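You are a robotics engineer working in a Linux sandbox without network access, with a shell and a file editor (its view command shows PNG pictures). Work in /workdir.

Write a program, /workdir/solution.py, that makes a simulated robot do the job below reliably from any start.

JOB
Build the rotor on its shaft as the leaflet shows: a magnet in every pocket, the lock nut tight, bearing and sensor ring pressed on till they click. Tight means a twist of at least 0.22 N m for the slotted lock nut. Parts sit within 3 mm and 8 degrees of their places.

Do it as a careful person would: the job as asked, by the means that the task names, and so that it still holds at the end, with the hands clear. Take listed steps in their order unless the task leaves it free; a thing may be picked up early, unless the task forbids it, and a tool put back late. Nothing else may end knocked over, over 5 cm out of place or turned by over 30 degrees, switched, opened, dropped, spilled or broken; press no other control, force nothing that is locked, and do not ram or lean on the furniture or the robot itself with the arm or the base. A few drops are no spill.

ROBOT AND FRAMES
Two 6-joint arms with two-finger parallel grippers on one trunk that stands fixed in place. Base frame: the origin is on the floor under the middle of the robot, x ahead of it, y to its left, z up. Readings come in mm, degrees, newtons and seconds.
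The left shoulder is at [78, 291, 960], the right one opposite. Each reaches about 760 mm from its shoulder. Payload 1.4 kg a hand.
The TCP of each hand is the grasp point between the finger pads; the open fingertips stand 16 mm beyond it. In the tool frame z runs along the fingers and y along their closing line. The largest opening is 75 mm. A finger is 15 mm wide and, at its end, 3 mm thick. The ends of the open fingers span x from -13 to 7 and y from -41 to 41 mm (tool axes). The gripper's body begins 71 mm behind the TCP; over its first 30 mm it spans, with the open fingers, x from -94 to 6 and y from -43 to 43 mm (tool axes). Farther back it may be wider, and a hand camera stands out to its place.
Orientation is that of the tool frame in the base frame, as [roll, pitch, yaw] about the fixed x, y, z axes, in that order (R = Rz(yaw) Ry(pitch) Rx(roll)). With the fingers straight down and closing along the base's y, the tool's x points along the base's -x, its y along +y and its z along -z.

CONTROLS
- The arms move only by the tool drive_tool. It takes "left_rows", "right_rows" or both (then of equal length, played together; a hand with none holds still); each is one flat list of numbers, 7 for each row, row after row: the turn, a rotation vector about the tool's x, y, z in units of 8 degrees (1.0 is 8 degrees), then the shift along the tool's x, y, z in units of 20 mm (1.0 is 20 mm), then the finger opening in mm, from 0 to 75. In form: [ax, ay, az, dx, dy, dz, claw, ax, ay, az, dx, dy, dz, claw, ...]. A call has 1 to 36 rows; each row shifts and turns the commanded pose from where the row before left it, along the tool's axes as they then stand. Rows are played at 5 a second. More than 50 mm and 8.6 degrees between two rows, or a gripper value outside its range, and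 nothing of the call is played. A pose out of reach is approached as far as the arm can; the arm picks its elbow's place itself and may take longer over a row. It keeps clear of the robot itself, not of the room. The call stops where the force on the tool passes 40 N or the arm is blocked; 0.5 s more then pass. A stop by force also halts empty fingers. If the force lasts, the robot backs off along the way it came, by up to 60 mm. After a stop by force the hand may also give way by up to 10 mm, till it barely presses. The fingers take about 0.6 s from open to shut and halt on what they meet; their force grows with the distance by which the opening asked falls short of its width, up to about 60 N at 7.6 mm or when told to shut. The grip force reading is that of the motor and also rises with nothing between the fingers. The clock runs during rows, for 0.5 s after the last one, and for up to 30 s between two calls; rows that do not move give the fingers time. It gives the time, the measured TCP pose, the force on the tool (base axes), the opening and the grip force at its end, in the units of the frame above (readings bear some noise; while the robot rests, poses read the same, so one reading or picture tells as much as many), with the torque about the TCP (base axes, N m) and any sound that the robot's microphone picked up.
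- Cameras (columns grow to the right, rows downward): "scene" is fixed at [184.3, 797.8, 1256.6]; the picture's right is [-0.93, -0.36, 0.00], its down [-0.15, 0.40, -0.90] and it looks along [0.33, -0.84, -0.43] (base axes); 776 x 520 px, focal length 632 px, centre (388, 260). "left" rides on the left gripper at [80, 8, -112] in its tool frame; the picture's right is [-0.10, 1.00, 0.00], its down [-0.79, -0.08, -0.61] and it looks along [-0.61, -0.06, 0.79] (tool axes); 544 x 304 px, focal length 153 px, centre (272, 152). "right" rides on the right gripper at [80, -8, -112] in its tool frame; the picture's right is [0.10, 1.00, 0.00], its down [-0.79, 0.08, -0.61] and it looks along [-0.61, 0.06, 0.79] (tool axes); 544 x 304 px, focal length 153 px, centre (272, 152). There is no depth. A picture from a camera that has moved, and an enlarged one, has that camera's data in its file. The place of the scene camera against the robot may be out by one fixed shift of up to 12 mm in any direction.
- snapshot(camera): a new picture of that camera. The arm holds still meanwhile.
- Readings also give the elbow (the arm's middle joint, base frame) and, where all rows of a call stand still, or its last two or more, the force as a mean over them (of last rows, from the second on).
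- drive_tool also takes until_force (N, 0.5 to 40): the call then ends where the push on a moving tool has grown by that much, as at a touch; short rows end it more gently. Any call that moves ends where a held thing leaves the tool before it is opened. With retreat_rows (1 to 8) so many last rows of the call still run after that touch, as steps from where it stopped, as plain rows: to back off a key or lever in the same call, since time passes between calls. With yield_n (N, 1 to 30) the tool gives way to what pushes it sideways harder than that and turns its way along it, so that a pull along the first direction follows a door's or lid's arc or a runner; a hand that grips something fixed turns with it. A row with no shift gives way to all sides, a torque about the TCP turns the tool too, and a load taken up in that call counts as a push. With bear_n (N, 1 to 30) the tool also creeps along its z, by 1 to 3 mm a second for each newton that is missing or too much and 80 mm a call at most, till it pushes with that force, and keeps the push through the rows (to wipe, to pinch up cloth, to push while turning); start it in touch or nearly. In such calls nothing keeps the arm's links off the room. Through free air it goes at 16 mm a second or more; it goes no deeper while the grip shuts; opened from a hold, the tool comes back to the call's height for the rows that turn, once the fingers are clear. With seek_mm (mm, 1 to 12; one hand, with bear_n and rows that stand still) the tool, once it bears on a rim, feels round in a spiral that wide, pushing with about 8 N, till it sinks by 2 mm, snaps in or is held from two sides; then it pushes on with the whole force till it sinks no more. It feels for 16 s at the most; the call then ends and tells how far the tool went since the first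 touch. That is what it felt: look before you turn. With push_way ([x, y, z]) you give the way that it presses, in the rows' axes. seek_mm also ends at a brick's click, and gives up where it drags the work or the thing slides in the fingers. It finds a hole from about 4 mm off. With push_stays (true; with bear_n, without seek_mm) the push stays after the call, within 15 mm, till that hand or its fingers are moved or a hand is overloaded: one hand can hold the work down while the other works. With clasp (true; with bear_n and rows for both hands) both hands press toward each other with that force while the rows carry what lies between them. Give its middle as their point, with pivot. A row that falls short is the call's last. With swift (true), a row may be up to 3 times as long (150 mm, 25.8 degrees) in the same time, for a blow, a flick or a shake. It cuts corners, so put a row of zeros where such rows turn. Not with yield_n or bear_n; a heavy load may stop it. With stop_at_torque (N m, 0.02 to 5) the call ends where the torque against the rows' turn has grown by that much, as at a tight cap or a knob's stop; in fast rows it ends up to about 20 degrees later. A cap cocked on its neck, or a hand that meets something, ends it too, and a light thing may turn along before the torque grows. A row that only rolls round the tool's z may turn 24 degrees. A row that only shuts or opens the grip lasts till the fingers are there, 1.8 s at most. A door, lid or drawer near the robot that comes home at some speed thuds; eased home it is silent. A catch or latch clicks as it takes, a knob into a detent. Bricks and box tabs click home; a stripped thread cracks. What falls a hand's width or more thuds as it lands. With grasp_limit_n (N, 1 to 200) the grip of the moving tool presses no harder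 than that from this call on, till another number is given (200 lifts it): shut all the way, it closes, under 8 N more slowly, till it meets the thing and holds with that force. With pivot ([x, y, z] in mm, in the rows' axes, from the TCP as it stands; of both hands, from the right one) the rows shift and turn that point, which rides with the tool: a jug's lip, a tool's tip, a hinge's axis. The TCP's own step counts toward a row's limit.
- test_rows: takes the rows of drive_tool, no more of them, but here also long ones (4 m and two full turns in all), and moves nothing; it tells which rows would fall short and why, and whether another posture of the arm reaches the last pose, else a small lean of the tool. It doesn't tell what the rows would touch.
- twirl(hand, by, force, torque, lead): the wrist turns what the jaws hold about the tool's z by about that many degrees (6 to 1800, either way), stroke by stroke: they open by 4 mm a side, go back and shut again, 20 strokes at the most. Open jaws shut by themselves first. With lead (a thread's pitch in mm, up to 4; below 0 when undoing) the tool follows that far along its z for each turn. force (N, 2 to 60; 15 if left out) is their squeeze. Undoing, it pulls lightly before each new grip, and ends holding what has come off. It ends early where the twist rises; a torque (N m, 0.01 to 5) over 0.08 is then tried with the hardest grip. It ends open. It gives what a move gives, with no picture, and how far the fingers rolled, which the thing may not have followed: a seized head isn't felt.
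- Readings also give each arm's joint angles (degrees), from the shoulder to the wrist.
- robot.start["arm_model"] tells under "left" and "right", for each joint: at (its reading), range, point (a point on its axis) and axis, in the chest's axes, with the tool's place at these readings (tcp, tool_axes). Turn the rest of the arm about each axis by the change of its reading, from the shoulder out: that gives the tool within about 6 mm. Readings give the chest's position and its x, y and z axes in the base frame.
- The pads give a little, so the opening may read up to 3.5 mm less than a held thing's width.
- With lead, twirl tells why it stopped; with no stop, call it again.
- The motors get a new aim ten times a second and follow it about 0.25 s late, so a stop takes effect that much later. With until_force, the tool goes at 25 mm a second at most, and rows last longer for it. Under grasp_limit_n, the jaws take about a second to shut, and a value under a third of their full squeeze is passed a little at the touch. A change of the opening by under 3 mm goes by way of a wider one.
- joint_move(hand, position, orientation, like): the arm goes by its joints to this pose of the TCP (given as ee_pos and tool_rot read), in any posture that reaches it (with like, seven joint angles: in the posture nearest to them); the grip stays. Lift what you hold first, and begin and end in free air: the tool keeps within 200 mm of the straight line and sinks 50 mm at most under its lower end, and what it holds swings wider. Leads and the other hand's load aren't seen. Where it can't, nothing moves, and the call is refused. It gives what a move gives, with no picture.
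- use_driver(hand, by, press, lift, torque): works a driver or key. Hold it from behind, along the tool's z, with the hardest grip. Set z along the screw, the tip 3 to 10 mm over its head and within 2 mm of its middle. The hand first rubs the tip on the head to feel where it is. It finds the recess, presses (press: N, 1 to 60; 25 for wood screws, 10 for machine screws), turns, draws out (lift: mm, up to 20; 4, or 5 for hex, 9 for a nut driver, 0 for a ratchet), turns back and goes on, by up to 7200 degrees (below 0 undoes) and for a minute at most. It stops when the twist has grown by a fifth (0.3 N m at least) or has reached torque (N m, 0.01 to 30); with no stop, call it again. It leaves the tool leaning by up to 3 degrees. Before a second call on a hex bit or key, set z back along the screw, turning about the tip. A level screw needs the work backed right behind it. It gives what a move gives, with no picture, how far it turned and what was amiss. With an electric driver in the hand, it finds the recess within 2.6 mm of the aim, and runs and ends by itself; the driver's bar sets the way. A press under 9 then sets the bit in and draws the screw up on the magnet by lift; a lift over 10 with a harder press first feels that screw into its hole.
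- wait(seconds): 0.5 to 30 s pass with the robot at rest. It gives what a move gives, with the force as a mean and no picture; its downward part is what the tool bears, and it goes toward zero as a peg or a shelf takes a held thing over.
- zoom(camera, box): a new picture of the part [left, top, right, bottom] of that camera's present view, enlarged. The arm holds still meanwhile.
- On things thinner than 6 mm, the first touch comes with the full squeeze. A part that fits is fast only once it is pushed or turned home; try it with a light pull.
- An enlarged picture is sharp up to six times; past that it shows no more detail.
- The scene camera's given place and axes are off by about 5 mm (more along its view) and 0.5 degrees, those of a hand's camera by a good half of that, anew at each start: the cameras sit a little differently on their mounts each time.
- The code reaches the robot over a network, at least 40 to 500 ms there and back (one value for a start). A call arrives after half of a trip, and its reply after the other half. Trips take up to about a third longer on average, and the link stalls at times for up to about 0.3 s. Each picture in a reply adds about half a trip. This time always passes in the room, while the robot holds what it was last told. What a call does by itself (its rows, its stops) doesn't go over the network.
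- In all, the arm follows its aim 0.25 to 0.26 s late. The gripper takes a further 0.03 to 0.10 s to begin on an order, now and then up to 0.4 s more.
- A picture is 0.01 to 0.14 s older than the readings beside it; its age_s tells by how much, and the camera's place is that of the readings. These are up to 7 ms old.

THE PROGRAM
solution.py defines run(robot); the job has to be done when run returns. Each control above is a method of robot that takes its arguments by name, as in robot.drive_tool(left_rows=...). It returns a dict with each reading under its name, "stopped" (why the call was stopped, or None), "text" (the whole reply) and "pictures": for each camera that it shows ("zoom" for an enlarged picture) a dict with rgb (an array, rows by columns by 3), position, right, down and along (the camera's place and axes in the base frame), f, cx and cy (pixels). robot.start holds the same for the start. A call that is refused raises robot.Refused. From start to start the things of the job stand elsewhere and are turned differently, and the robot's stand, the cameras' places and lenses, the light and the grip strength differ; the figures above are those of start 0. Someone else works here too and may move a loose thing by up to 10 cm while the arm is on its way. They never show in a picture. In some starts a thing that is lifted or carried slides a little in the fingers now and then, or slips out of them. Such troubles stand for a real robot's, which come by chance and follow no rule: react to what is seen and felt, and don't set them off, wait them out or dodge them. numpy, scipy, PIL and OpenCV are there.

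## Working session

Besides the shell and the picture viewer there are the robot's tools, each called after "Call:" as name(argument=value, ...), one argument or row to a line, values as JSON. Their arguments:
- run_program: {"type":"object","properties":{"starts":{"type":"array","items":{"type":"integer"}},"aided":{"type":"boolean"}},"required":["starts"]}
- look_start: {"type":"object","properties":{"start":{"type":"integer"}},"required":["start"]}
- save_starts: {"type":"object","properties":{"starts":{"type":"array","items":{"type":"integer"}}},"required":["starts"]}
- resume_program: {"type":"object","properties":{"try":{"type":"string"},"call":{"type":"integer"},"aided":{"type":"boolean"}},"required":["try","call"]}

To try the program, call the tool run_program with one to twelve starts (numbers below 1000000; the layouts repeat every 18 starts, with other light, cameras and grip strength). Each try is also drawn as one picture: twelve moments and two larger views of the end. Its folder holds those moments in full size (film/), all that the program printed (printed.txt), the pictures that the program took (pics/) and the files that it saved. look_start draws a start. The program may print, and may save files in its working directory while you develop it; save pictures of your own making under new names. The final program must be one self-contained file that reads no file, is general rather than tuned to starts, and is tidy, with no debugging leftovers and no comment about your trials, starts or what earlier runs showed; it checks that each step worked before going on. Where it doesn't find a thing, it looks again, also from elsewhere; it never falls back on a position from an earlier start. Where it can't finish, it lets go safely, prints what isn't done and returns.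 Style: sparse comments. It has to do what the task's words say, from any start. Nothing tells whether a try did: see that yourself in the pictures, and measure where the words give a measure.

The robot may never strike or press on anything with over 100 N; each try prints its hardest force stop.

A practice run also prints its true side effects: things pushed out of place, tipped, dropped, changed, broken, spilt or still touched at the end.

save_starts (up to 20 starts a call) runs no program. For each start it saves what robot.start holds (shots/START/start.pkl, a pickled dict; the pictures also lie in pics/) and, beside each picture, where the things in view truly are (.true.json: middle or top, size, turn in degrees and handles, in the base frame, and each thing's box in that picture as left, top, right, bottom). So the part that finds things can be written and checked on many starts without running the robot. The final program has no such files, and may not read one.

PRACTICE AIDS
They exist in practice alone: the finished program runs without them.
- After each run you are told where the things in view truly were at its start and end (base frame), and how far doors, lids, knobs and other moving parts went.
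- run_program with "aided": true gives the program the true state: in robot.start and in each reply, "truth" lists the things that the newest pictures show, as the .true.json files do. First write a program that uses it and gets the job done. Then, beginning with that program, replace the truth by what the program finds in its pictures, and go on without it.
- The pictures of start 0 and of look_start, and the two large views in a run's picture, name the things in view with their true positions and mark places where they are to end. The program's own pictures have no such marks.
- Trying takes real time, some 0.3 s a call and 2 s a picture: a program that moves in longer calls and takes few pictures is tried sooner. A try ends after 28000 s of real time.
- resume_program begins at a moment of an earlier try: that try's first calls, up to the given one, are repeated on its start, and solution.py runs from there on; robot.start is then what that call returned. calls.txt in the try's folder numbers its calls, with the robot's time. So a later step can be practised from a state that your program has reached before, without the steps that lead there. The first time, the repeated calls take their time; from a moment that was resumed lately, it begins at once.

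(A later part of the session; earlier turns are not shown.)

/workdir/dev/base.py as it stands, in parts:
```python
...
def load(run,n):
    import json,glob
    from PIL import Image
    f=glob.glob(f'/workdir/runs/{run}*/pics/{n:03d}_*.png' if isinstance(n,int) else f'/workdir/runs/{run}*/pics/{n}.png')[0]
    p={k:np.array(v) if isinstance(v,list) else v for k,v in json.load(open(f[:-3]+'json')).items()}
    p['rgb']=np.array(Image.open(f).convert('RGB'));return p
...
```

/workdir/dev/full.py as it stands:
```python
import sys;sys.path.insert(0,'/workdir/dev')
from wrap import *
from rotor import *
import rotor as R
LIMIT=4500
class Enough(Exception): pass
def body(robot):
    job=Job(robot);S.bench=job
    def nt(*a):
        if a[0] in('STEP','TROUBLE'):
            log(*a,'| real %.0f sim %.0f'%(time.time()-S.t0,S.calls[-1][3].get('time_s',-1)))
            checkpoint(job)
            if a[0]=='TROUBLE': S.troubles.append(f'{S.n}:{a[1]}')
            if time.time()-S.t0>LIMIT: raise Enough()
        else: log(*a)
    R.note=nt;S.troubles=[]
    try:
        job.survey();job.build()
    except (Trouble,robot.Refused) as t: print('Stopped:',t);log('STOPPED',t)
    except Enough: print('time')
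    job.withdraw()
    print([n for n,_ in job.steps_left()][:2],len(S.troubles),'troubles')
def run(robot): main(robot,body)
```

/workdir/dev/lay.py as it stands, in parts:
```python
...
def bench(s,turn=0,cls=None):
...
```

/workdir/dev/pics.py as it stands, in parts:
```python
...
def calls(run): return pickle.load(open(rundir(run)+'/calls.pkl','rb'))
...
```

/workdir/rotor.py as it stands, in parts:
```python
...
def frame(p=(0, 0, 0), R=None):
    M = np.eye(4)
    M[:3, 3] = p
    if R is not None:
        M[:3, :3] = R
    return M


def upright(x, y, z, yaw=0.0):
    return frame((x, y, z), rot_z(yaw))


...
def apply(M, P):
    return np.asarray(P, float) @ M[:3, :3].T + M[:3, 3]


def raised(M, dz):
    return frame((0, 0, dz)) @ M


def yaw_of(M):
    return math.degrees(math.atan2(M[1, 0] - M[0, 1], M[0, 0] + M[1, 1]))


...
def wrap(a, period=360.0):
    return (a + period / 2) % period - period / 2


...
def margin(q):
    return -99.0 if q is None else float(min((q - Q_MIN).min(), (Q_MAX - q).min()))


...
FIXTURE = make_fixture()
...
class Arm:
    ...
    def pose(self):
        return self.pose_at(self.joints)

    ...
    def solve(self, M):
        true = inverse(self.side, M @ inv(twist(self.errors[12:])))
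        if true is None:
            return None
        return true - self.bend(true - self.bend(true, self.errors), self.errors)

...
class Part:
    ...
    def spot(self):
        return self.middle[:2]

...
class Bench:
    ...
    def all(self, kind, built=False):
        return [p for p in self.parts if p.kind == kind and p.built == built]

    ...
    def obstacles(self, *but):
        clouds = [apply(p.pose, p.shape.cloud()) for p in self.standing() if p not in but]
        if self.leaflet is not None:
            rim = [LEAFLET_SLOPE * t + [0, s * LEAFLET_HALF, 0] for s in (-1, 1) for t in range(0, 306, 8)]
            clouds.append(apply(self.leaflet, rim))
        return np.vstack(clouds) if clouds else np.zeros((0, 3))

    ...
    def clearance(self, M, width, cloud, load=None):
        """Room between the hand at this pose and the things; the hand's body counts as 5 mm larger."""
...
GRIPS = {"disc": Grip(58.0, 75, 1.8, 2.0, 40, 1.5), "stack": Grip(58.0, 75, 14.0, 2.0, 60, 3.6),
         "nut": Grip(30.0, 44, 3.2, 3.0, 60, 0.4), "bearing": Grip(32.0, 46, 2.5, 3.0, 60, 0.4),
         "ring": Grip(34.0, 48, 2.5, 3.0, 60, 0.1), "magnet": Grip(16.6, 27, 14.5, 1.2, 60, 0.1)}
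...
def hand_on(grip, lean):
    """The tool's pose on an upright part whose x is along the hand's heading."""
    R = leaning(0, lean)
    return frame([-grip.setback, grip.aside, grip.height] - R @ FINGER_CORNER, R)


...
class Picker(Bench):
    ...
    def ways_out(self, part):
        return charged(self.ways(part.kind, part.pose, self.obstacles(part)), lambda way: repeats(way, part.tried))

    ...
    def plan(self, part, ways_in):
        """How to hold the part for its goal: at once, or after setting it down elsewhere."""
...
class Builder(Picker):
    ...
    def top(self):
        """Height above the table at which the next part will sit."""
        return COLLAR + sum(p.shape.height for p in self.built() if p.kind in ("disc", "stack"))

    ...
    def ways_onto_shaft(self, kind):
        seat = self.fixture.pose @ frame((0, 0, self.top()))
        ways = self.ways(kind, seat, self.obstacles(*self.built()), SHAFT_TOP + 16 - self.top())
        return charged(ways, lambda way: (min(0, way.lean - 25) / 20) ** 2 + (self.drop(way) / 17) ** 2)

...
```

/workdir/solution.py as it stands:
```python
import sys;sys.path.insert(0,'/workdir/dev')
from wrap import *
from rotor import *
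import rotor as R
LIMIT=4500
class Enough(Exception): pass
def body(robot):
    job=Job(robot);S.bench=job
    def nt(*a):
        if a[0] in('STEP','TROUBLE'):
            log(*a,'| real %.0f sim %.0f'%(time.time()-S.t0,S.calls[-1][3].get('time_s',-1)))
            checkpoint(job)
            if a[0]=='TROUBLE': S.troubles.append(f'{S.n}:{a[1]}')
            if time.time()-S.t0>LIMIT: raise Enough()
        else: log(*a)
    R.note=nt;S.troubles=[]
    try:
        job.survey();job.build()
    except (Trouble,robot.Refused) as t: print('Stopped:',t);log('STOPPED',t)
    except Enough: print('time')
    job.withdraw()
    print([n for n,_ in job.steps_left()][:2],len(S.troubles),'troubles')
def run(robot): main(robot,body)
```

```bash
cd /workdir; for s in 18 19 20 21; do echo == $s; grep -E "STEP|TROUBLE|PLAN|SEAT|TURN|PRESSED|HEARD|TEXT|REFUSED" runs/040_start$s/log.txt | grep -v -E "STEP [0-9] (lower|upper) magnets" | cut -c1-140 | tail -22; done; tail -30 runs/040_start19/log.txt | cut -c1-150
```

```text
== 18
[427] PLAN magnet 3.524819220472186 left 35 16.6 7.800357691077455 0.7244676162919177 False
[448] PLAN magnet 2.399355260127572 right 40 4.6 73.13727694643963 390.7244676162919 False
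[470] STEP upper disc | real 1300 sim -1
[470] PLAN disc 4.936598206262759 left 20 58.0 207.55750800898954 30.724467616291932 False
[493] SEAT 111.0 110.80225285076119
[493] STEP lock nut | real 1379 sim -1
[493] PLAN nut 26.449317952273184 right 55 30.0 22.548367592942654 50.0 [330.   0.]
[514] PLAN nut 0.012823676650494505 left 25 30.0 309.02792526010285 -29.275532383708068 False
[517] PLAN nut 0.01014158004385831 left 25 30.0 311.0056706937973 -29.275532383708068 False
[539] STEP tightening the nut | real 1519 sim 917
[539] TURN left 25 64.60067022081537 -115.39932977918463
[625] STEP bearing | real 2120 sim 1158
[625] PLAN bearing 0.015767180064650933 left 15 32.0 350.0000314572771 -29.275532383708068 False
[647] HEARD snap
[648] PRESSED 13 True
[650] SEAT 131.85711727035778
[651] STEP sensor ring | real 2186 sim 1197
[651] PLAN ring 5.946154807019961 right 35 34.0 0.00020500409684527697 40.72446761629193 False
[654] PLAN ring 6.081592478690289 right 35 34.0 339.99962496840277 40.72446761629193 False
[676] HEARD snap
[677] PRESSED 13 True
[679] SEAT 142.98589092656323
== 19
[141] PLAN magnet 3.818306141175365 right 30 16.6 2.7394636797750227 0.04522631541539196 False
[171] PLAN magnet 5.843045053652622 right 40 16.6 2.6397702572487134 0.04522631541539113 False
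[196] PLAN magnet 6.097207544054522 right 30 16.6 2.8136520464735715 60.04522631541536 False
[216] PLAN magnet 4.426942330224374 left 30 16.6 18.734159072878693 -59.9547736845846 False
[244] PLAN magnet 6.008868881997226 left 40 16.6 19.35040606743343 300.0452263154154 False
[264] STEP upper stack | real 733 sim -1
[264] PLAN stack 4.323605450251998 left 25 58.0 81.27946567352654 -79.95477368458461 False
[289] SEAT 85.0 84.75593862515166
[289] PLAN magnet 0.9858890622028214 left 30 4.6 289.6237812919048 -29.954773684584637 False
[310] PLAN magnet 3.254318079558375 left 30 4.6 289.55686959478635 -89.95477368458461 False
[333] PLAN magnet 1.0225345467285423 right 30 16.6 2.6621743078569193 60.0452263154154 False
[361] PLAN magnet 1.511757923458807 right 30 16.6 2.6129265779707573 0.04522631541539196 False
[388] PLAN magnet 1.695265760617764 right 30 4.6 109.32422537662256 30.0452263154154 False
[414] PLAN magnet 1.8893565255274836 right 30 4.6 109.50745700379304 390.0452263154154 False
[439] STEP upper disc | real 1212 sim -1
[439] PLAN disc 4.11100386002844 left 25 58.0 90.66391184429956 -79.95477368458461 False
[462] SEAT 111.0 110.62804676753149
[462] STEP lock nut | real 1284 sim -1
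[462] PLAN nut 0.012595069762657993 right 25 30.0 -4.60952361665108 40.04522631541539 False
[485] STEP tightening the nut | real 1357 sim 817
[485] TURN left 30 44.21045725554429 -115.7895427444557
    self.travel(arm, arm.solve(raised(start, 40)), TURNING_GRIP.opening)
== 20
[178] PLAN magnet 5.785875837912719 left 40 16.6 -7.110732185436778 300.73744099712417 False
[200] PLAN magnet 6.22232689068828 left 40 4.6 274.60867166022445 330.7374409971242 False
[226] PLAN magnet 6.32835914799618 left 40 4.6 275.83424059328223 -29.262559002875832 False
[246] STEP upper stack | real 726 sim -1
[246] PLAN stack 6.155038215971651 left 30 58.0 70.94424982724422 -89.2625590028758 False
[272] SEAT 85.0 84.6198374781975
[272] PLAN magnet 0.8979454533502884 left 30 16.6 -7.016843475248561 0.7374409971241894 False
[302] PLAN magnet 1.2135889039246925 left 30 4.6 276.8858499330048 330.7374409971242 False
[326] PLAN magnet 1.5509150156514782 left 30 16.6 -7.19581537165703 -59.26255900287581 False
[353] PLAN magnet 1.5874794181367569 left 30 4.6 276.34089653622505 -29.262559002875832 False
[374] PLAN magnet 2.8510532406879805 left 30 4.6 276.4347837532464 390.73744099712417 False
[397] PLAN magnet 3.509400987549352 left 35 16.6 6.590011863610648 0.737440997124196 False
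[418] STEP upper disc | real 1227 sim -1
[418] PLAN disc 2.8867175326031047 right 40 58.0 -37.96719630374005 50.737440997124196 False
[447] SEAT 111.0 110.31391735872376
[447] STEP lock nut | real 1325 sim -1
[447] PLAN nut 26.443693649797368 right 55 30.0 370.0621020778662 50.0 [405. 105.]
[467] PLAN nut 0.009361372512632483 left 25 30.0 331.7311525893792 -19.262559002875804 False
[470] PLAN nut 0.01355821457522793 left 25 30.0 332.44569954027077 -19.262559002875804 False
[488] STEP tightening the nut | real 1470 sim 878
[488] TURN left 25 57.158538590354226 -102.84146140964577
    self.travel(arm, arm.solve(raised(start, 40)), TURNING_GRIP.opening)
== 21
[305] PLAN magnet 1.2988710675362982 left 30 4.6 307.1384869600923 -28.86659527499789 False
[327] PLAN magnet 1.3465184072033347 left 25 16.6 37.16587604037171 1.1334047250021264 False
[350] PLAN magnet 1.5787551584429051 left 25 16.6 -14.498853778021715 -58.866595274997884 False
[377] PLAN magnet 3.200558311713115 left 35 16.6 -13.572091795816002 1.1334047250020944 False
[398] PLAN magnet 3.5001538421615623 left 30 4.6 307.2325108503743 391.13340472500215 False
[418] STEP upper disc | real 1222 sim -1
[418] PLAN disc 3.35698530955124 left 25 58.0 233.31465509747684 11.133404725002123 False
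[446] SEAT 111.0 111.14458135467498
[446] STEP lock nut | real 1319 sim -1
[446] PLAN nut 1.2853464496044809 right 35 30.0 385.00272060250444 41.13340472500212 False
[467] STEP tightening the nut | real 1393 sim 817
[467] TURN left 25 64.7494353775635 -115.2505646224365
[548] STEP bearing | real 1982 sim 1057
[548] PLAN bearing 0.008721862442246459 left 15 32.0 5.0994358588538013e-05 -28.866595274997877 False
[568] HEARD snap
[569] PRESSED 13 True
[571] SEAT 131.41791932425656
[572] STEP sensor ring | real 2051 sim 1097
[572] PLAN ring 5.949267589764611 right 35 34.0 4.7729846943065014e-05 41.13340472500212 False
[599] HEARD snap
[600] PRESSED 13 True
[602] SEAT 143.0430366231211
                 ~~~~~~~~~^^
  File "/workdir/rotor.py", line 2221, in build
    action()
    ~~~~~~^^
  File "/workdir/rotor.py", line 1837, in tighten_nut
    self.travel(arm, arm.solve(raised(start, 40)), TURNING_GRIP.opening)
    ~~~~~~~~~~~^^^^^^^^^^^^^^^^^^^^^^^^^^^^^^^^^^^^^^^^^^^^^^^^^^^^^^^^^
  File "/workdir/rotor.py", line 1216, in travel
    self.follow_route(arm, goal)
    ~~~~~~~~~~~~~~~~~^^^^^^^^^^^
  File "/workdir/rotor.py", line 1234, in follow_route
    routes = [[goal]] + [[lifted(start, z), lifted(goal, z), goal] for z in (860, 950, 1010)]
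                                            ~~~~~~^^^^^^^^^
  File "/workdir/rotor.py", line 1220, in lifted
    p = arm.pose_at(q)[:3, 3] - SHOULDER[arm.side]
        ~~~~~~~~~~~^^^
  File "/workdir/rotor.py", line 738, in pose_at
    return forward(self.side, q + self.bend(q, errors)) @ twist(errors[12:])
                                  ~~~~~~~~~^^^^^^^^^^^
  File "/workdir/rotor.py", line 734, in bend
    return errors[:6] + (USUAL_SAG + errors[6:12]) * own_weight(self.side, q)
                                                     ~~~~~~~~~~^^^^^^^^^^^^^^
  File "/workdir/rotor.py", line 692, in own_weight
    shoulder, elbow, knuckle, wrist, M = links(side, q)
                                         ~~~~~^^^^^^^^^
  File "/workdir/rotor.py", line 123, in links
    swing, pitch = rot_z(q[0]), rot_y(q[1] + q[2] + q[3] - 180)
                         ~^^^
TypeError: 'NoneType' object is not subscriptable
```

View /workdir/runs/040_start18/film.png

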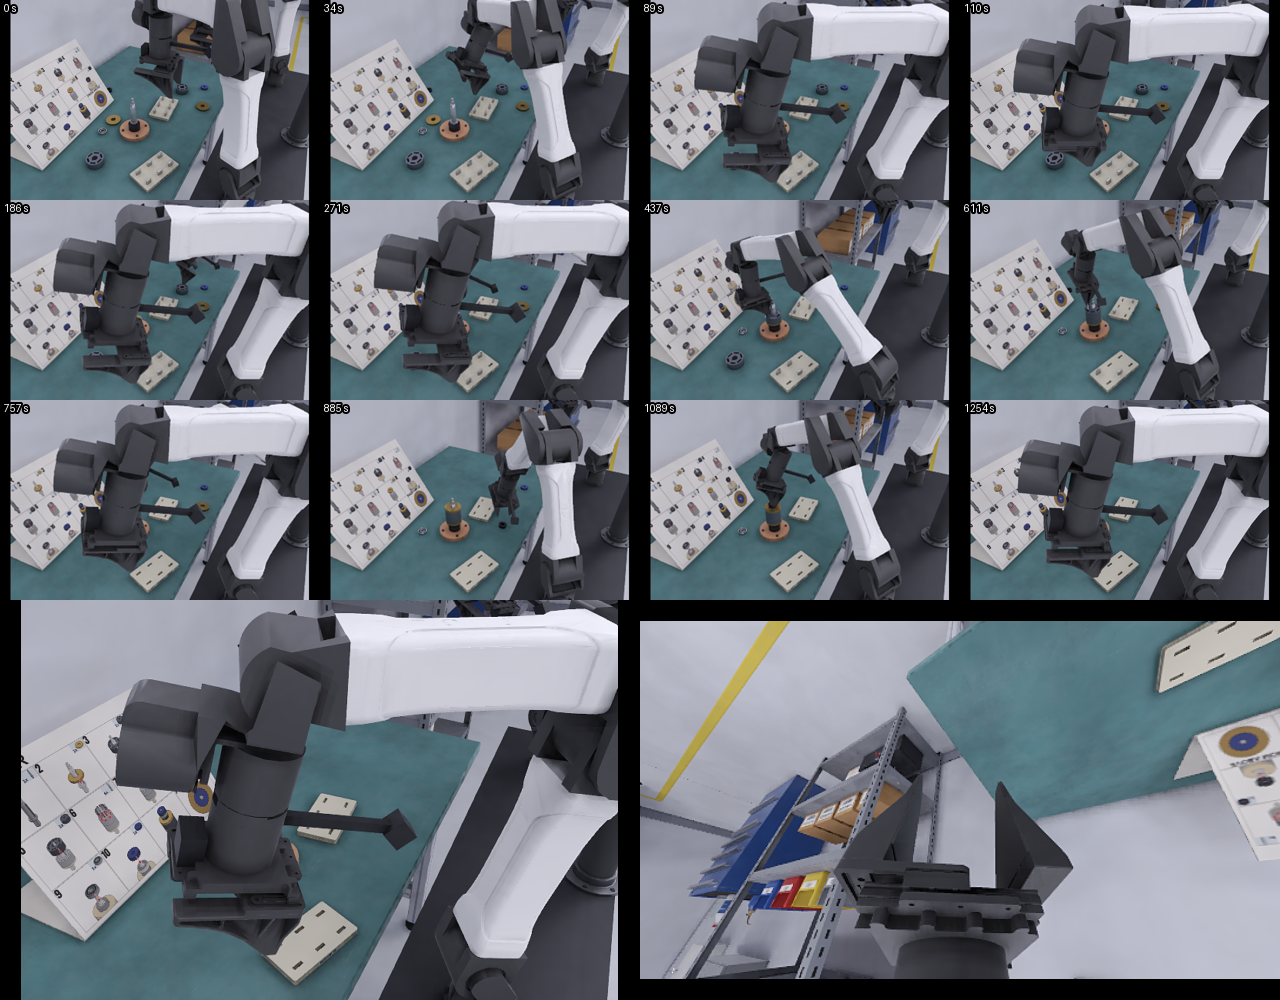

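```bash
cd /workdir; for s in 18 21; do echo == $s; grep -E "NUT|torque" runs/040_start$s/log.txt | awk '{ if ($2=="NUT") printf("\n%s NUT %.2f:",$1,$3); else printf(" %.2f/%.1f",$3,$4) }'; echo; done; for s in 18 19 20 21; do grep -E "STEP" runs/040_start$s/log.txt | awk '{printf("%s ", $(NF-2))}'; echo; grep -c " hover" runs/040_start$s/log.txt; done
```

```text
== 18

[544] NUT 123.86: 0.04/28.8
[549] NUT 123.40: 0.05/28.6
[554] NUT 122.94: 0.07/28.4
[559] NUT 122.47: 0.06/28.6
[564] NUT 121.92: 0.09/28.5
[569] NUT 121.48: 0.06/28.4
[574] NUT 121.00: 0.07/28.1
[579] NUT 120.45: 0.05/28.5
[584] NUT 120.08: 0.06/28.4
[589] NUT 119.45: 0.04/27.9 0.09/27.9 0.06/27.9 0.13/27.9 0.11/27.9 0.08/27.9 0.08/27.9 0.03/27.9 0.12/27.9
[602] NUT 119.08: 0.07/27.9 0.05/27.9 0.08/27.9 0.09/27.9 0.10/27.9 0.07/27.9 0.08/27.9 0.05/27.9 0.09/27.9
[615] NUT 118.50: 0.07/28.1 0.07/28.1 0.19/28.0 0.37/28.1 0.74/28.0
[624] NUT 118.42:
== 21

[472] NUT 124.53: 0.06/29.0
[477] NUT 124.08: 0.05/28.0
[482] NUT 123.56: 0.07/28.3
[487] NUT 123.09: 0.04/28.2
[492] NUT 122.60: 0.06/28.4
[497] NUT 122.12: 0.07/28.2
[502] NUT 121.64: 0.09/28.2
[507] NUT 121.14: 0.05/28.3
[512] NUT 120.72: 0.06/28.2
[517] NUT 120.12: 0.06/28.1
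[522] NUT 119.68: 0.05/27.4 0.08/27.4 0.05/27.4 0.08/27.4 0.09/27.4 0.10/27.4 0.07/27.4 0.04/27.4 0.07/27.4
[535] NUT 119.21: 0.08/28.0 0.07/28.0 0.05/28.0 0.09/28.0 0.06/28.0 0.19/28.0 0.40/28.0 0.80/28.0
[547] NUT 118.90:
210 275 365 419 473 549 636 768 835 925 997 1057 1132 1183 1237 1300 1379 1519 2120 2186 
13
127 199 268 381 467 534 589 679 733 808 867 923 1008 1079 1145 1212 1284 1357 
14
133 204 294 362 456 522 581 663 726 813 900 968 1047 1101 1168 1227 1325 1470 
12
143 212 296 402 473 589 644 711 785 851 909 968 1037 1112 1165 1222 1319 1393 1982 2051 
14
```

```bash
cd /workdir; python3 - <<'EOF'
import pickle,collections,numpy as np
for s in (18,21):
    c=pickle.load(open(f'runs/040_start{s}/calls.pkl','rb'))
    d=collections.defaultdict(lambda:[0,0,0])
    last=0
    for n,name,k,e,t in c:
        d[name][0]+=1;d[name][1]+=t
        if 'time_s' in e: d[name][2]+=e['time_s']-last;last=e['time_s']
    print(s,{k:np.round(v).tolist() for k,v in d.items()})
    F=[(n,round(float(np.linalg.norm(e.get('left_contact_force',[0]))),1),round(float(np.linalg.norm(e.get('right_contact_force',[0]))),1)) for n,name,k,e,t in c]
    print(sorted(F,key=lambda f:-max(f[1:]))[:10])
print(c[100][3].keys()); print(c[100][3]['text'][:1500])
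EOF
```

```text
18 {'joint_move': [2.0, 3.0, 3.0], 'wait': [2.0, 2.0, 3.0], 'snapshot': [12.0, 19.0, 0.0], 'drive_tool': [444.0, 1896.0, 1248.0], 'zoom': [223.0, 265.0, 0.0]}
[(647, 10.3, 0.8), (676, 0.7, 9.8), (129, 1.9, 8.4), (131, 0.7, 8.3), (313, 8.0, 0.4), (37, 2.4, 7.6), (458, 2.4, 7.6), (270, 7.5, 0.5), (499, 3.6, 7.3), (680, 0.9, 7.2)]
21 {'joint_move': [2.0, 3.0, 3.0], 'wait': [2.0, 2.0, 3.0], 'snapshot': [6.0, 11.0, 0.0], 'zoom': [204.0, 250.0, 0.0], 'drive_tool': [392.0, 1802.0, 1151.0]}
[(599, 0.8, 10.3), (568, 8.3, 0.5), (274, 1.3, 7.9), (465, 1.1, 7.2), (189, 7.0, 1.2), (272, 0.8, 7.0), (161, 6.9, 1.1), (276, 1.4, 6.6), (115, 6.5, 1.2), (463, 1.3, 6.4)]
dict_keys(['stopped', 'text', 'time_s', 'left_ee_pos', 'left_tool_rot', 'left_contact_force', 'left_mean force', 'left_ft_torque', 'left_gripper_width', 'left_gripper_force', 'left_joint angles', 'left_elbow', 'right_ee_pos', 'right_tool_rot', 'right_contact_force', 'right_mean force', 'right_ft_torque', 'right_gripper_width', 'right_gripper_force', 'right_joint angles', 'right_elbow', "left joints allow a turn about the tool's z of", 'chest position', 'chest axes', 'truth'])
time_s: 171.5
left_ee_pos: [477.3, 97.6, 885.3]
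left_tool_rot: [179.3, 32.4, 138.1]
left_contact_force: [-0.4, -0.1, -2.6]
left_mean force: [-0.31, -0.21, -1.57]
left_ft_torque: [0.06, 0.07, 0.05]
left_gripper_width: 57.2
left_gripper_force: 57.4
left_joint angles: [24.2, 26.4, 0.0, 96.8, 25.5, 81.3, -15.1]
left_elbow: [185.0, 242.7, 1197.2]
right_ee_pos: [246.6, -436.3, 1041.6]
right_tool_rot: [-179.5, 15.8, 144.1]
right_contact_force: [1.0, 0.3, -0.1]
right_mean force: [0.69, -0.58, -0.02]
right_ft_torque: [-0.06, -0.02, 0.06]
right_gripper_width: 74.8
right_gripper_force: 0.1
right_joint angles: [-35.8, -12.2, 0.0, 100.6, 75.7, 90.5, 0.1]
right_elbow: [30.8, -280.7, 1217.8]
left joints allow a turn about the tool's z of: [100.0, -140.0]
chest position: [-0.1, 0.0, 959.9]
chest axes: [[1.0, 0.0, -0.0001], [0.0, 1.0, 0.0], [0.0001, 0.0, 1.0]]
```

```bash
cd /workdir; cat dev/lay.py dev/f1.py
```

```text
import sys;sys.path.insert(0,'/workdir');sys.path.insert(0,'/workdir/dev')
import json,glob,pickle,numpy as np
from rotor import *
L0=pickle.load(open('/workdir/dev/lay0.pkl','rb'))
def things(s):
    T={}
    for f in glob.glob(f'/workdir/shots/{s}/pics/*.true.json'):
        for t in json.load(open(f))['things']: T[t['name'],tuple(t['centre'])]=t
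    return list(T.values())
if __name__=='__main__':
  for s in range(18):
    T=things(s);o=[]
    for t in T:
        if 'magnet' not in t['name']: o.append('%s(%d,%d,%d)'%(t['name'].split()[-1][:5],*t['centre'][:2],t['yaw']))
    f=L0[s].get('fixture');print(s,sum('magnet' in t['name'] for t in T),'F',f and f[0][1][:2,3].round(),' '.join(sorted(o)),'|',' '.join('%s(%d,%d)'%(k[:2],*max(L0[s][k],key=lambda x:x[0])[1][:2,3]) for k in('nut','bearing','ring') if k in L0[s]))
class FakeRobot:
    def __init__(s): s.start=pickle.load(open('/workdir/shots/0/start.pkl','rb'))
def bench(s,turn=0,cls=None):
    b=(cls or MagnetFitter)(FakeRobot());T=things(s);f=L0[s].get('fixture')
    F=levelled(f[0][1]) if f else upright(480,-110,740,20)
    b.fixture=Part('fixture',F@upright(0,0,0,turn));b.parts=[b.fixture];b.leaflet=L0[s]['leaflet']
    for t in T:
        k=t['name'].split()[-1];k={'blank':'magnet'}.get(k,k)
        if k in('disc','stack','magnet'): b.parts.append(Part(k,upright(*t['centre'][:2],744 if k=='magnet' else 740,t['yaw'])))
    for sc,M in L0[s].get('tray',[]):
        if sc>.8:b.parts.append(Part('tray',levelled(M)))
    for k in('nut','bearing','ring'):
        if k in L0[s]:
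            p=Part(k,levelled(max(L0[s][k],key=lambda x:x[0])[1]))
            if all(norm(p.spot-o.spot)>35 for o in b.parts): b.parts.append(p)
    return b
from lay import *
import time
def say(p): return '--' if p is None else '%s%d%s%s:%.0f'%(p.pick.arm.side[0],p.pick.lean,'B' if p.pick.grip is FACE_GRIP else '','*' if p.stage is not None else '',p.cost)
def pl(b,p,w):
    try: return say(b.plan(p,w))
    except Trouble: return '--'
for s in map(int,sys.argv[2:]):
    b=bench(s,int(sys.argv[1]));t0=time.time();o=[]
    for kind in('disc','stack','stack','disc'):
        w=b.ways_onto_shaft(kind);P={p:paired(b.ways_out(p),w) for p in b.all(kind)};p=min(P,key=lambda p:P[p].cost if P[p] else 1e9)
        o.append(kind[0].upper()+pl(b,p,w));p.pose=b.fixture.pose@frame((0,0,b.top()));p.built=True
        while p.empty and b.all('magnet'):
            m,k,w=b.next_magnet(p,p.empty);o.append(pl(b,m,w));b.parts.remove(m);p.empty.remove(k)
    print(s,' '.join(o),'%.0fs'%(time.time()-t0),flush=True)
```

```bash
cd /workdir/dev; python3 lay.py | cut -c1-260; (python3 f1.py -90 0 1 2 3 4 5 6 7 8 > /tmp/a1.txt 2>&1 &  python3 f1.py -90 9 10 11 12 13 14 15 16 17 > /tmp/a2.txt 2>&1; wait); cat /tmp/a1.txt /tmp/a2.txt
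```

```text
0 12 F [476. 106.] disc(301,-160,87) disc(587,90,-92) stack(427,-228,-92) stack(512,292,83) | nu(574,178) be(577,173) ri(336,-280)
1 12 F [476.  -8.] disc(328,-216,120) disc(519,290,81) stack(491,-112,-104) stack(505,190,72) | nu(575,-326) be(411,271) ri(469,-471)
2 10 F [538. 103.] beari(325,252,-152) disc(505,477,-70) disc(580,-76,-178) nut(748,-154,20) stack(392,134,71) stack(545,281,-167) | nu(760,-151) be(332,255) ri(341,-195)
3 12 F [481. 107.] disc(360,43,133) disc(495,206,-170) stack(411,492,11) stack(469,-241,-106) | nu(547,-113) ri(465,-319)
4 12 F [525.  41.] disc(412,336,146) disc(524,-189,-140) stack(439,84,82) stack(585,122,75) | nu(697,421) be(699,418) ri(663,-120)
5 12 F [566. -91.] disc(591,152,30) disc(638,-260,25) stack(378,-175,26) stack(686,-100,-161) | nu(665,-398) be(442,-98) ri(534,-454)
6 12 F [531.   4.] disc(415,123,3) disc(694,-216,151) stack(551,-302,36) stack(612,-23,-99) | nu(670,-358) be(406,320) ri(362,-186)
7 12 F [519. -58.] disc(368,-418,124) disc(622,77,114) stack(420,-60,3) stack(614,-259,155) | nu(583,-384) be(448,246) ri(611,-474)
8 12 F None disc(463,-458,-33) disc(622,121,-147) stack(294,-123,156) stack(384,18,-105) | nu(585,-49) be(597,308) ri(601,50)
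9 12 F [480.  63.] disc(534,-140,71) disc(552,304,51) stack(365,-14,68) stack(579,54,-74) | nu(552,-282) be(535,167) ri(433,-301)
10 12 F [521. -61.] disc(472,287,-76) disc(696,-442,-166) stack(562,216,18) stack(629,-313,39) | nu(457,-192) be(361,214)
11 12 F [474. 117.] disc(393,431,40) disc(499,-308,35) stack(385,83,-45) stack(518,-38,-32) | nu(272,-62) be(314,399) ri(360,-205)
12 12 F [579. 107.] disc(474,54,91) disc(690,-263,-5) stack(590,185,59) stack(698,353,-28) | nu(512,-226) be(395,147)
13 12 F [530.  12.] disc(357,338,77) disc(533,-396,-6) stack(394,-30,-39) stack(664,131,20) | nu(378,-207) be(565,80) ri(586,-216)
14 12 F [519. 145.] disc(403,111,147) disc(590,1,123) stack(335,275,90) stack(458,556,75) | nu(691,388) be(688,388) ri(686,-240)
15 12 F [479.  -8.] disc(489,-92,-41) disc(524,172,-15) stack(331,-61,-15) stack(366,22,175) | nu(291,-142) ri(535,-410)
16 12 F [531.   6.] disc(358,327,38) disc(613,19,-117) stack(366,23,127) stack(672,-422,-87) | nu(561,-201)
17 12 F [542. -52.] disc(655,238,129) disc(665,-131,-101) stack(405,-73,12) stack(640,-2,64) | nu(339,-259) be(611,379) ri(679,-376)
0 Dl35:3 Sr35:1 l15:2 l15:2 l15:5 r35:6 r40B:6 l40:6 Sl25:5 l25:1 l30B:1 l30B:1 l25:2 l35:3 r40B:3 Dl25:5 21s
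1 Dr35:6 Sr30:0 r30:3 r30:4 l30:4 r40:6 r30:6 l45:7 Sl25:4 r30:1 l30B:1 r30:1 r30B:1 r30B:2 l30B:3 Dl25:4 22s
Traceback (most recent call last):
  File "/workdir/dev/f1.py", line 13, in <module>
    m,k,w=b.next_magnet(p,p.empty);o.append(pl(b,m,w));b.parts.remove(m);p.empty.remove(k)
          ~~~~~~~~~~~~~^^^^^^^^^^^
  File "/workdir/rotor.py", line 1668, in next_magnet
    i, j = min(pairs, key=lambda p: costs[p] + (20 if plans[p[0]][p[1]] and self.parked(plans[p[0]][p[1]].pick.arm) else 0))
           ~~~^^^^^^^^^^^^^^^^^^^^^^^^^^^^^^^^^^^^^^^^^^^^^^^^^^^^^^^^^^^^^^^^^^^^^^^^^^^^^^^^^^^^^^^^^^^^^^^^^^^^^^^^^^^^^^
ValueError: min() iterable argument is empty
9 Dl35:5 Sl25:0 l20:2 l20:2 r30:6 l45:6 l40B:6 r40:6 Sl25:8 l30:1 l30B:1 l25:2 r35B:2 l35B:2 r35:4 Dr10*:16 29s
10 Dl35:2 Sl35:2 r30:4 r30:4 l40:5 l40:6 r30:7 r35B:8 Sr30*:16 r30B:1 r30B:1 r35:2 r35:2 r35:3 r30B:3 Dr40:3 20s
11 Dl35:4 Sl30:1 l15:2 l15:2 l15:5 l40:5 r40B:6 r35:6 Sl30:1 l30B:1 l25:1 l25:1 l30B:2 l35:3 l30B:3 Dr5*:17 27s
12 Dr30*:19 Sl40:2 l40:5 l45:6 l40:7 l45B:7 l40:8 l40B:8 Sl30*:19 l35:3 l35B:3 l35:4 l40:4 l35B:4 l45:7 Dr40*:17 23s
13 Dl35:6 Sr30:1 l40B:6 r35:6 r45:6 l45:6 l40:8 r40:8 Sl45:6 l35B:2 l35B:2 l35:3 r35B:3 r35:4 l40:4 Dr35:4 14s
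14 Dl35:5 Sl30:3 l25:2 l20:2 l20:5 l40B:6 l40:6 l40B:7 Sl30:6 l25:1 l30B:1 l30B:1 l30B:2 l30B:3 l35:3 Dr35*:15 21s
15 Dl35:3 Sr30:1 l30:3 r30:3 l30:4 l45:5 l40:6 l40B:6 Sl25:2 r30B:0 r30B:1 l30B:1 r30:1 r30:2 l30B:3 Dr35:1 23s
16 Dl35:4 Sr35:1 r40:6 l45:6 r30:6 l40B:6 r40:8 l40:8 Sl35:4 l35B:2 l35B:2 r35B:2 r35B:3 l35:3 l40:4 D-- 17s
17 Dr35:2 Sr30:2 l45:5 r35:6 l45:6 l40B:7 l40B:8 r35B:9 Sl45*:19 r35B:3 r35:3 r40:3 r35:3 l40:4 l45B:6 Dl30*:17 20s
```

```bash
cd /workdir/dev; cat > t6.py <<'EOF'
from lay import *
b=bench(16,-90)
print(b.leaflet[:3,3],yaw_of(b.leaflet))
for p in b.parts:
    if p.kind!='magnet': print(p.kind,p.spot.round())
def show(p):
    w=b.ways_out(p)
    print(p.spot.round(),len(w),[(k[0].side[0],k[1],round(wrap(v.heading)),round(v.cost,1)) for k,v in sorted(w.items(),key=lambda kv:kv[1].cost)[:10]])
D=b.all('disc')
for p in D: show(p)
w=b.ways_onto_shaft('disc')
for p in D:
    try: pl=b.plan(p,w);print(pl.cost,pl.pick[2:],pl.stage)
    except Trouble as t: print(t)
for p in (D[0] if D[0].spot[0]<400 else D[1],*b.all('stack')):
    p.pose=b.fixture.pose@frame((0,0,b.top()));p.built=True
b.parts=[p for p in b.parts if p.kind!='magnet']
show(b.all('disc')[0])
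EOF
python3 t6.py
```

```text
[718. 123. 740.] -0.5
fixture [531.   6.]
disc [358. 327.]
stack [366.  23.]
stack [ 672. -422.]
disc [613.  19.]
tray [563. 248.]
tray [ 453. -164.]
nut [ 562. -201.]
[358. 327.] 207 [('l', 5, 8, np.float64(0.0)), ('l', 10, 8, np.float64(0.0)), ('l', 15, 8, np.float64(0.0)), ('l', 20, 8, np.float64(0.0)), ('l', 25, 8, np.float64(0.0)), ('l', 30, 8, np.float64(0.0)), ('l', 5, -2, np.float64(0.0)), ('l', 10, -2, np.float64(0.0)), ('l', 15, -2, np.float64(0.0)), ('l', 20, -2, np.float64(0.0))]
[613.  19.] 0 []
4.1057959000698645 (35, Grip(width=58.0, opening=75, height=1.8, setback=2.0, squeeze=40, weight=1.5, aside=0.0), 68.0) None
a disc lies where no hand can take it
[613.  19.] 0 []
```

```bash
cd /workdir; ls shots/16/pics; python3 - <<'EOF'
import cv2,numpy as np
ims=[cv2.imread(f'/workdir/shots/16/pics/000_{c}.png') for c in('scene','left','right')]
a=cv2.resize(ims[0],None,fx=1.17,fy=1.17)[:608]
cv2.imwrite('/workdir/v/a.png',np.hstack([a,np.vstack(ims[1:])]))
EOF
```

```text
000_left.json
000_left.png
000_left.true.json
000_right.json
000_right.png
000_right.true.json
000_scene.json
000_scene.png
000_scene.true.json
```

View /workdir/v/a.png

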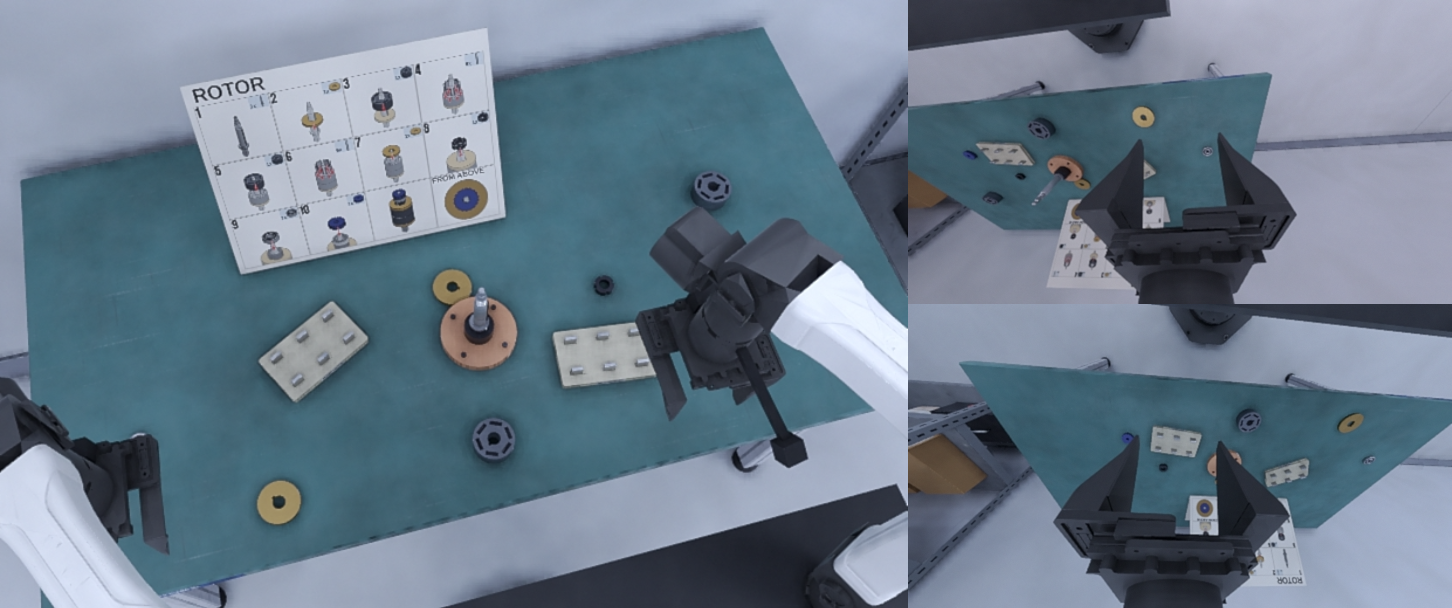

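```bash
cd /workdir/dev; cat > t6.py <<'EOF'
from lay import *
b=bench(16,-90)
b.fixture.pose[:2,3]=(525,0)
p=[p for p in b.all('disc') if p.spot[0]>600][0]
cloud=b.obstacles(p);g=GRIPS['disc']
fx=apply(b.fixture.pose,FIXTURE.cloud())
for side,arm in b.arms.items():
    print(side,'rows: lean; cols heading')
    H=range(-100,101,10);print('   ',' '.join('%7d'%h for h in H))
    for lean in range(25,66,5):
        o=[]
        for h in H:
            M=upright(*p.pose[:3,3],h)@hand_on(g,lean)
            m=min(margin(arm.solve(raised(M,dz))) for dz in(0,50))
            if m<0: o.append('      .');continue
            lf=b.leaflet;b.leaflet=None
            c1=min(b.clearance(raised(M,dz),70,fx) for dz in (0,12,30));b.leaflet=lf
            c2=min(b.clearance(raised(M,dz),70,fx[:0]) for dz in (0,12,30))
            o.append('%3d/%3d'%(c1,c2))
        print('%3d'%lean,' '.join(o))
EOF
python3 t6.py
```

```text
left rows: lean; cols heading
       -100     -90     -80     -70     -60     -50     -40     -30     -20     -10       0      10      20      30      40      50      60      70      80      90     100
 25       .       .       .       .       .       .       .       .       .       .       .       .       .       .       .       .       .       .       .       .       .
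 30       .       .       .       .       .       .       .       .       .       .       .       .       .       .       .       .       .       .       .       .       .
 35       .       .       .       .       .  -2/ 25  -1/ 25  -1/ 25  -7/ 25  -8/ 25  -8/ 25       .       .       .       .       .       .       .       .       .       .
 40       .       .       .       .  -2/ 25  -2/ 25  -1/ 25  -1/ 25 -10/ 25 -10/ 25 -21/ 25 -20/ 25       .       .       .       .       .       .       .       .       .
 45       .       .       .  -1/ 25  -2/ 25  -2/ 25  -1/ 25  -3/ 25 -13/ 25 -13/ 25 -25/ 25 -34/ 25 -31/ 25       .       .       .       .       .       .       .       .
 50       .       .  -1/ 14  -2/ 14  -2/ 14  -2/ 14  -1/ 14  -5/ 14 -13/ 14 -18/ 14 -27/ 14 -36/ 14 -32/ 14       .       .       .       .       .       .       .       .
 55       .       .  -1/  0  -2/  0  -2/  0  -2/  0  -3/  0  -6/  0 -13/  0 -22/  0 -27/  0 -36/  0 -33/  0 -22/  0       .       .       .       .       .       .       .
 60       .       . -14/-14 -14/-14 -14/-14 -14/-14 -14/-14 -14/-14 -14/-14 -24/-14 -25/-14 -30/-14 -29/-14 -24/-14       .       .       .       .       .       .       .
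 65       .       . -28/-28 -28/-28 -28/-28 -28/-28 -28/-28 -28/-28 -28/-28 -28/-28 -28/-28 -28/-28 -28/-28 -28/-28       .       .       .       .       .       .       .
right rows: lean; cols heading
       -100     -90     -80     -70     -60     -50     -40     -30     -20     -10       0      10      20      30      40      50      60      70      80      90     100
 25       .       .       .       .       .       .       .       .       .       .       .       .       .       .       .       .       .       .       .       .       .
 30       .       .       .       .       .       .       .       .       .       .       .       .       .       .       .       .       .       .       .       .       .
 35       .       .       .       .       .       .       .       .       .       .       .       .       .       .       .       .       .       .       .       .       .
 40       .       .       .       .       .       .       .       .       .       . -21/ 25 -20/ 25 -20/ 25 -15/ 25 -10/ 25  -6/ 25   0/ 25       .       .       .       .
 45       .       .       .       .       .       .       .       .       . -13/ 25 -25/ 25 -34/ 25 -31/ 25 -18/ 25 -14/ 25  -6/ 25   0/ 25  -1/ 25       .       .       .
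 50       .       .       .       .       .       .       .       .       . -18/ 14 -27/ 14 -36/ 14 -32/ 14 -20/ 14 -17/ 14  -7/ 14  -3/ 14  -1/ 14       .       .       .
 55       .       .       .       .       .       .       .       . -13/  0 -22/  0 -27/  0 -36/  0 -33/  0 -22/  0 -19/  0 -10/  0  -4/  0  -1/  0  -1/  0       .       .
 60       .       .       .       .       .       .       .       . -14/-14 -24/-14 -25/-14 -30/-14 -29/-14 -24/-14 -19/-14 -14/-14 -14/-14 -14/-14 -14/-14       .       .
 65       .       .       .       .       .       .       .       . -28/-28 -28/-28 -28/-28 -28/-28 -28/-28 -28/-28 -28/-28 -28/-28 -28/-28 -28/-28 -28/-28       .       .
```

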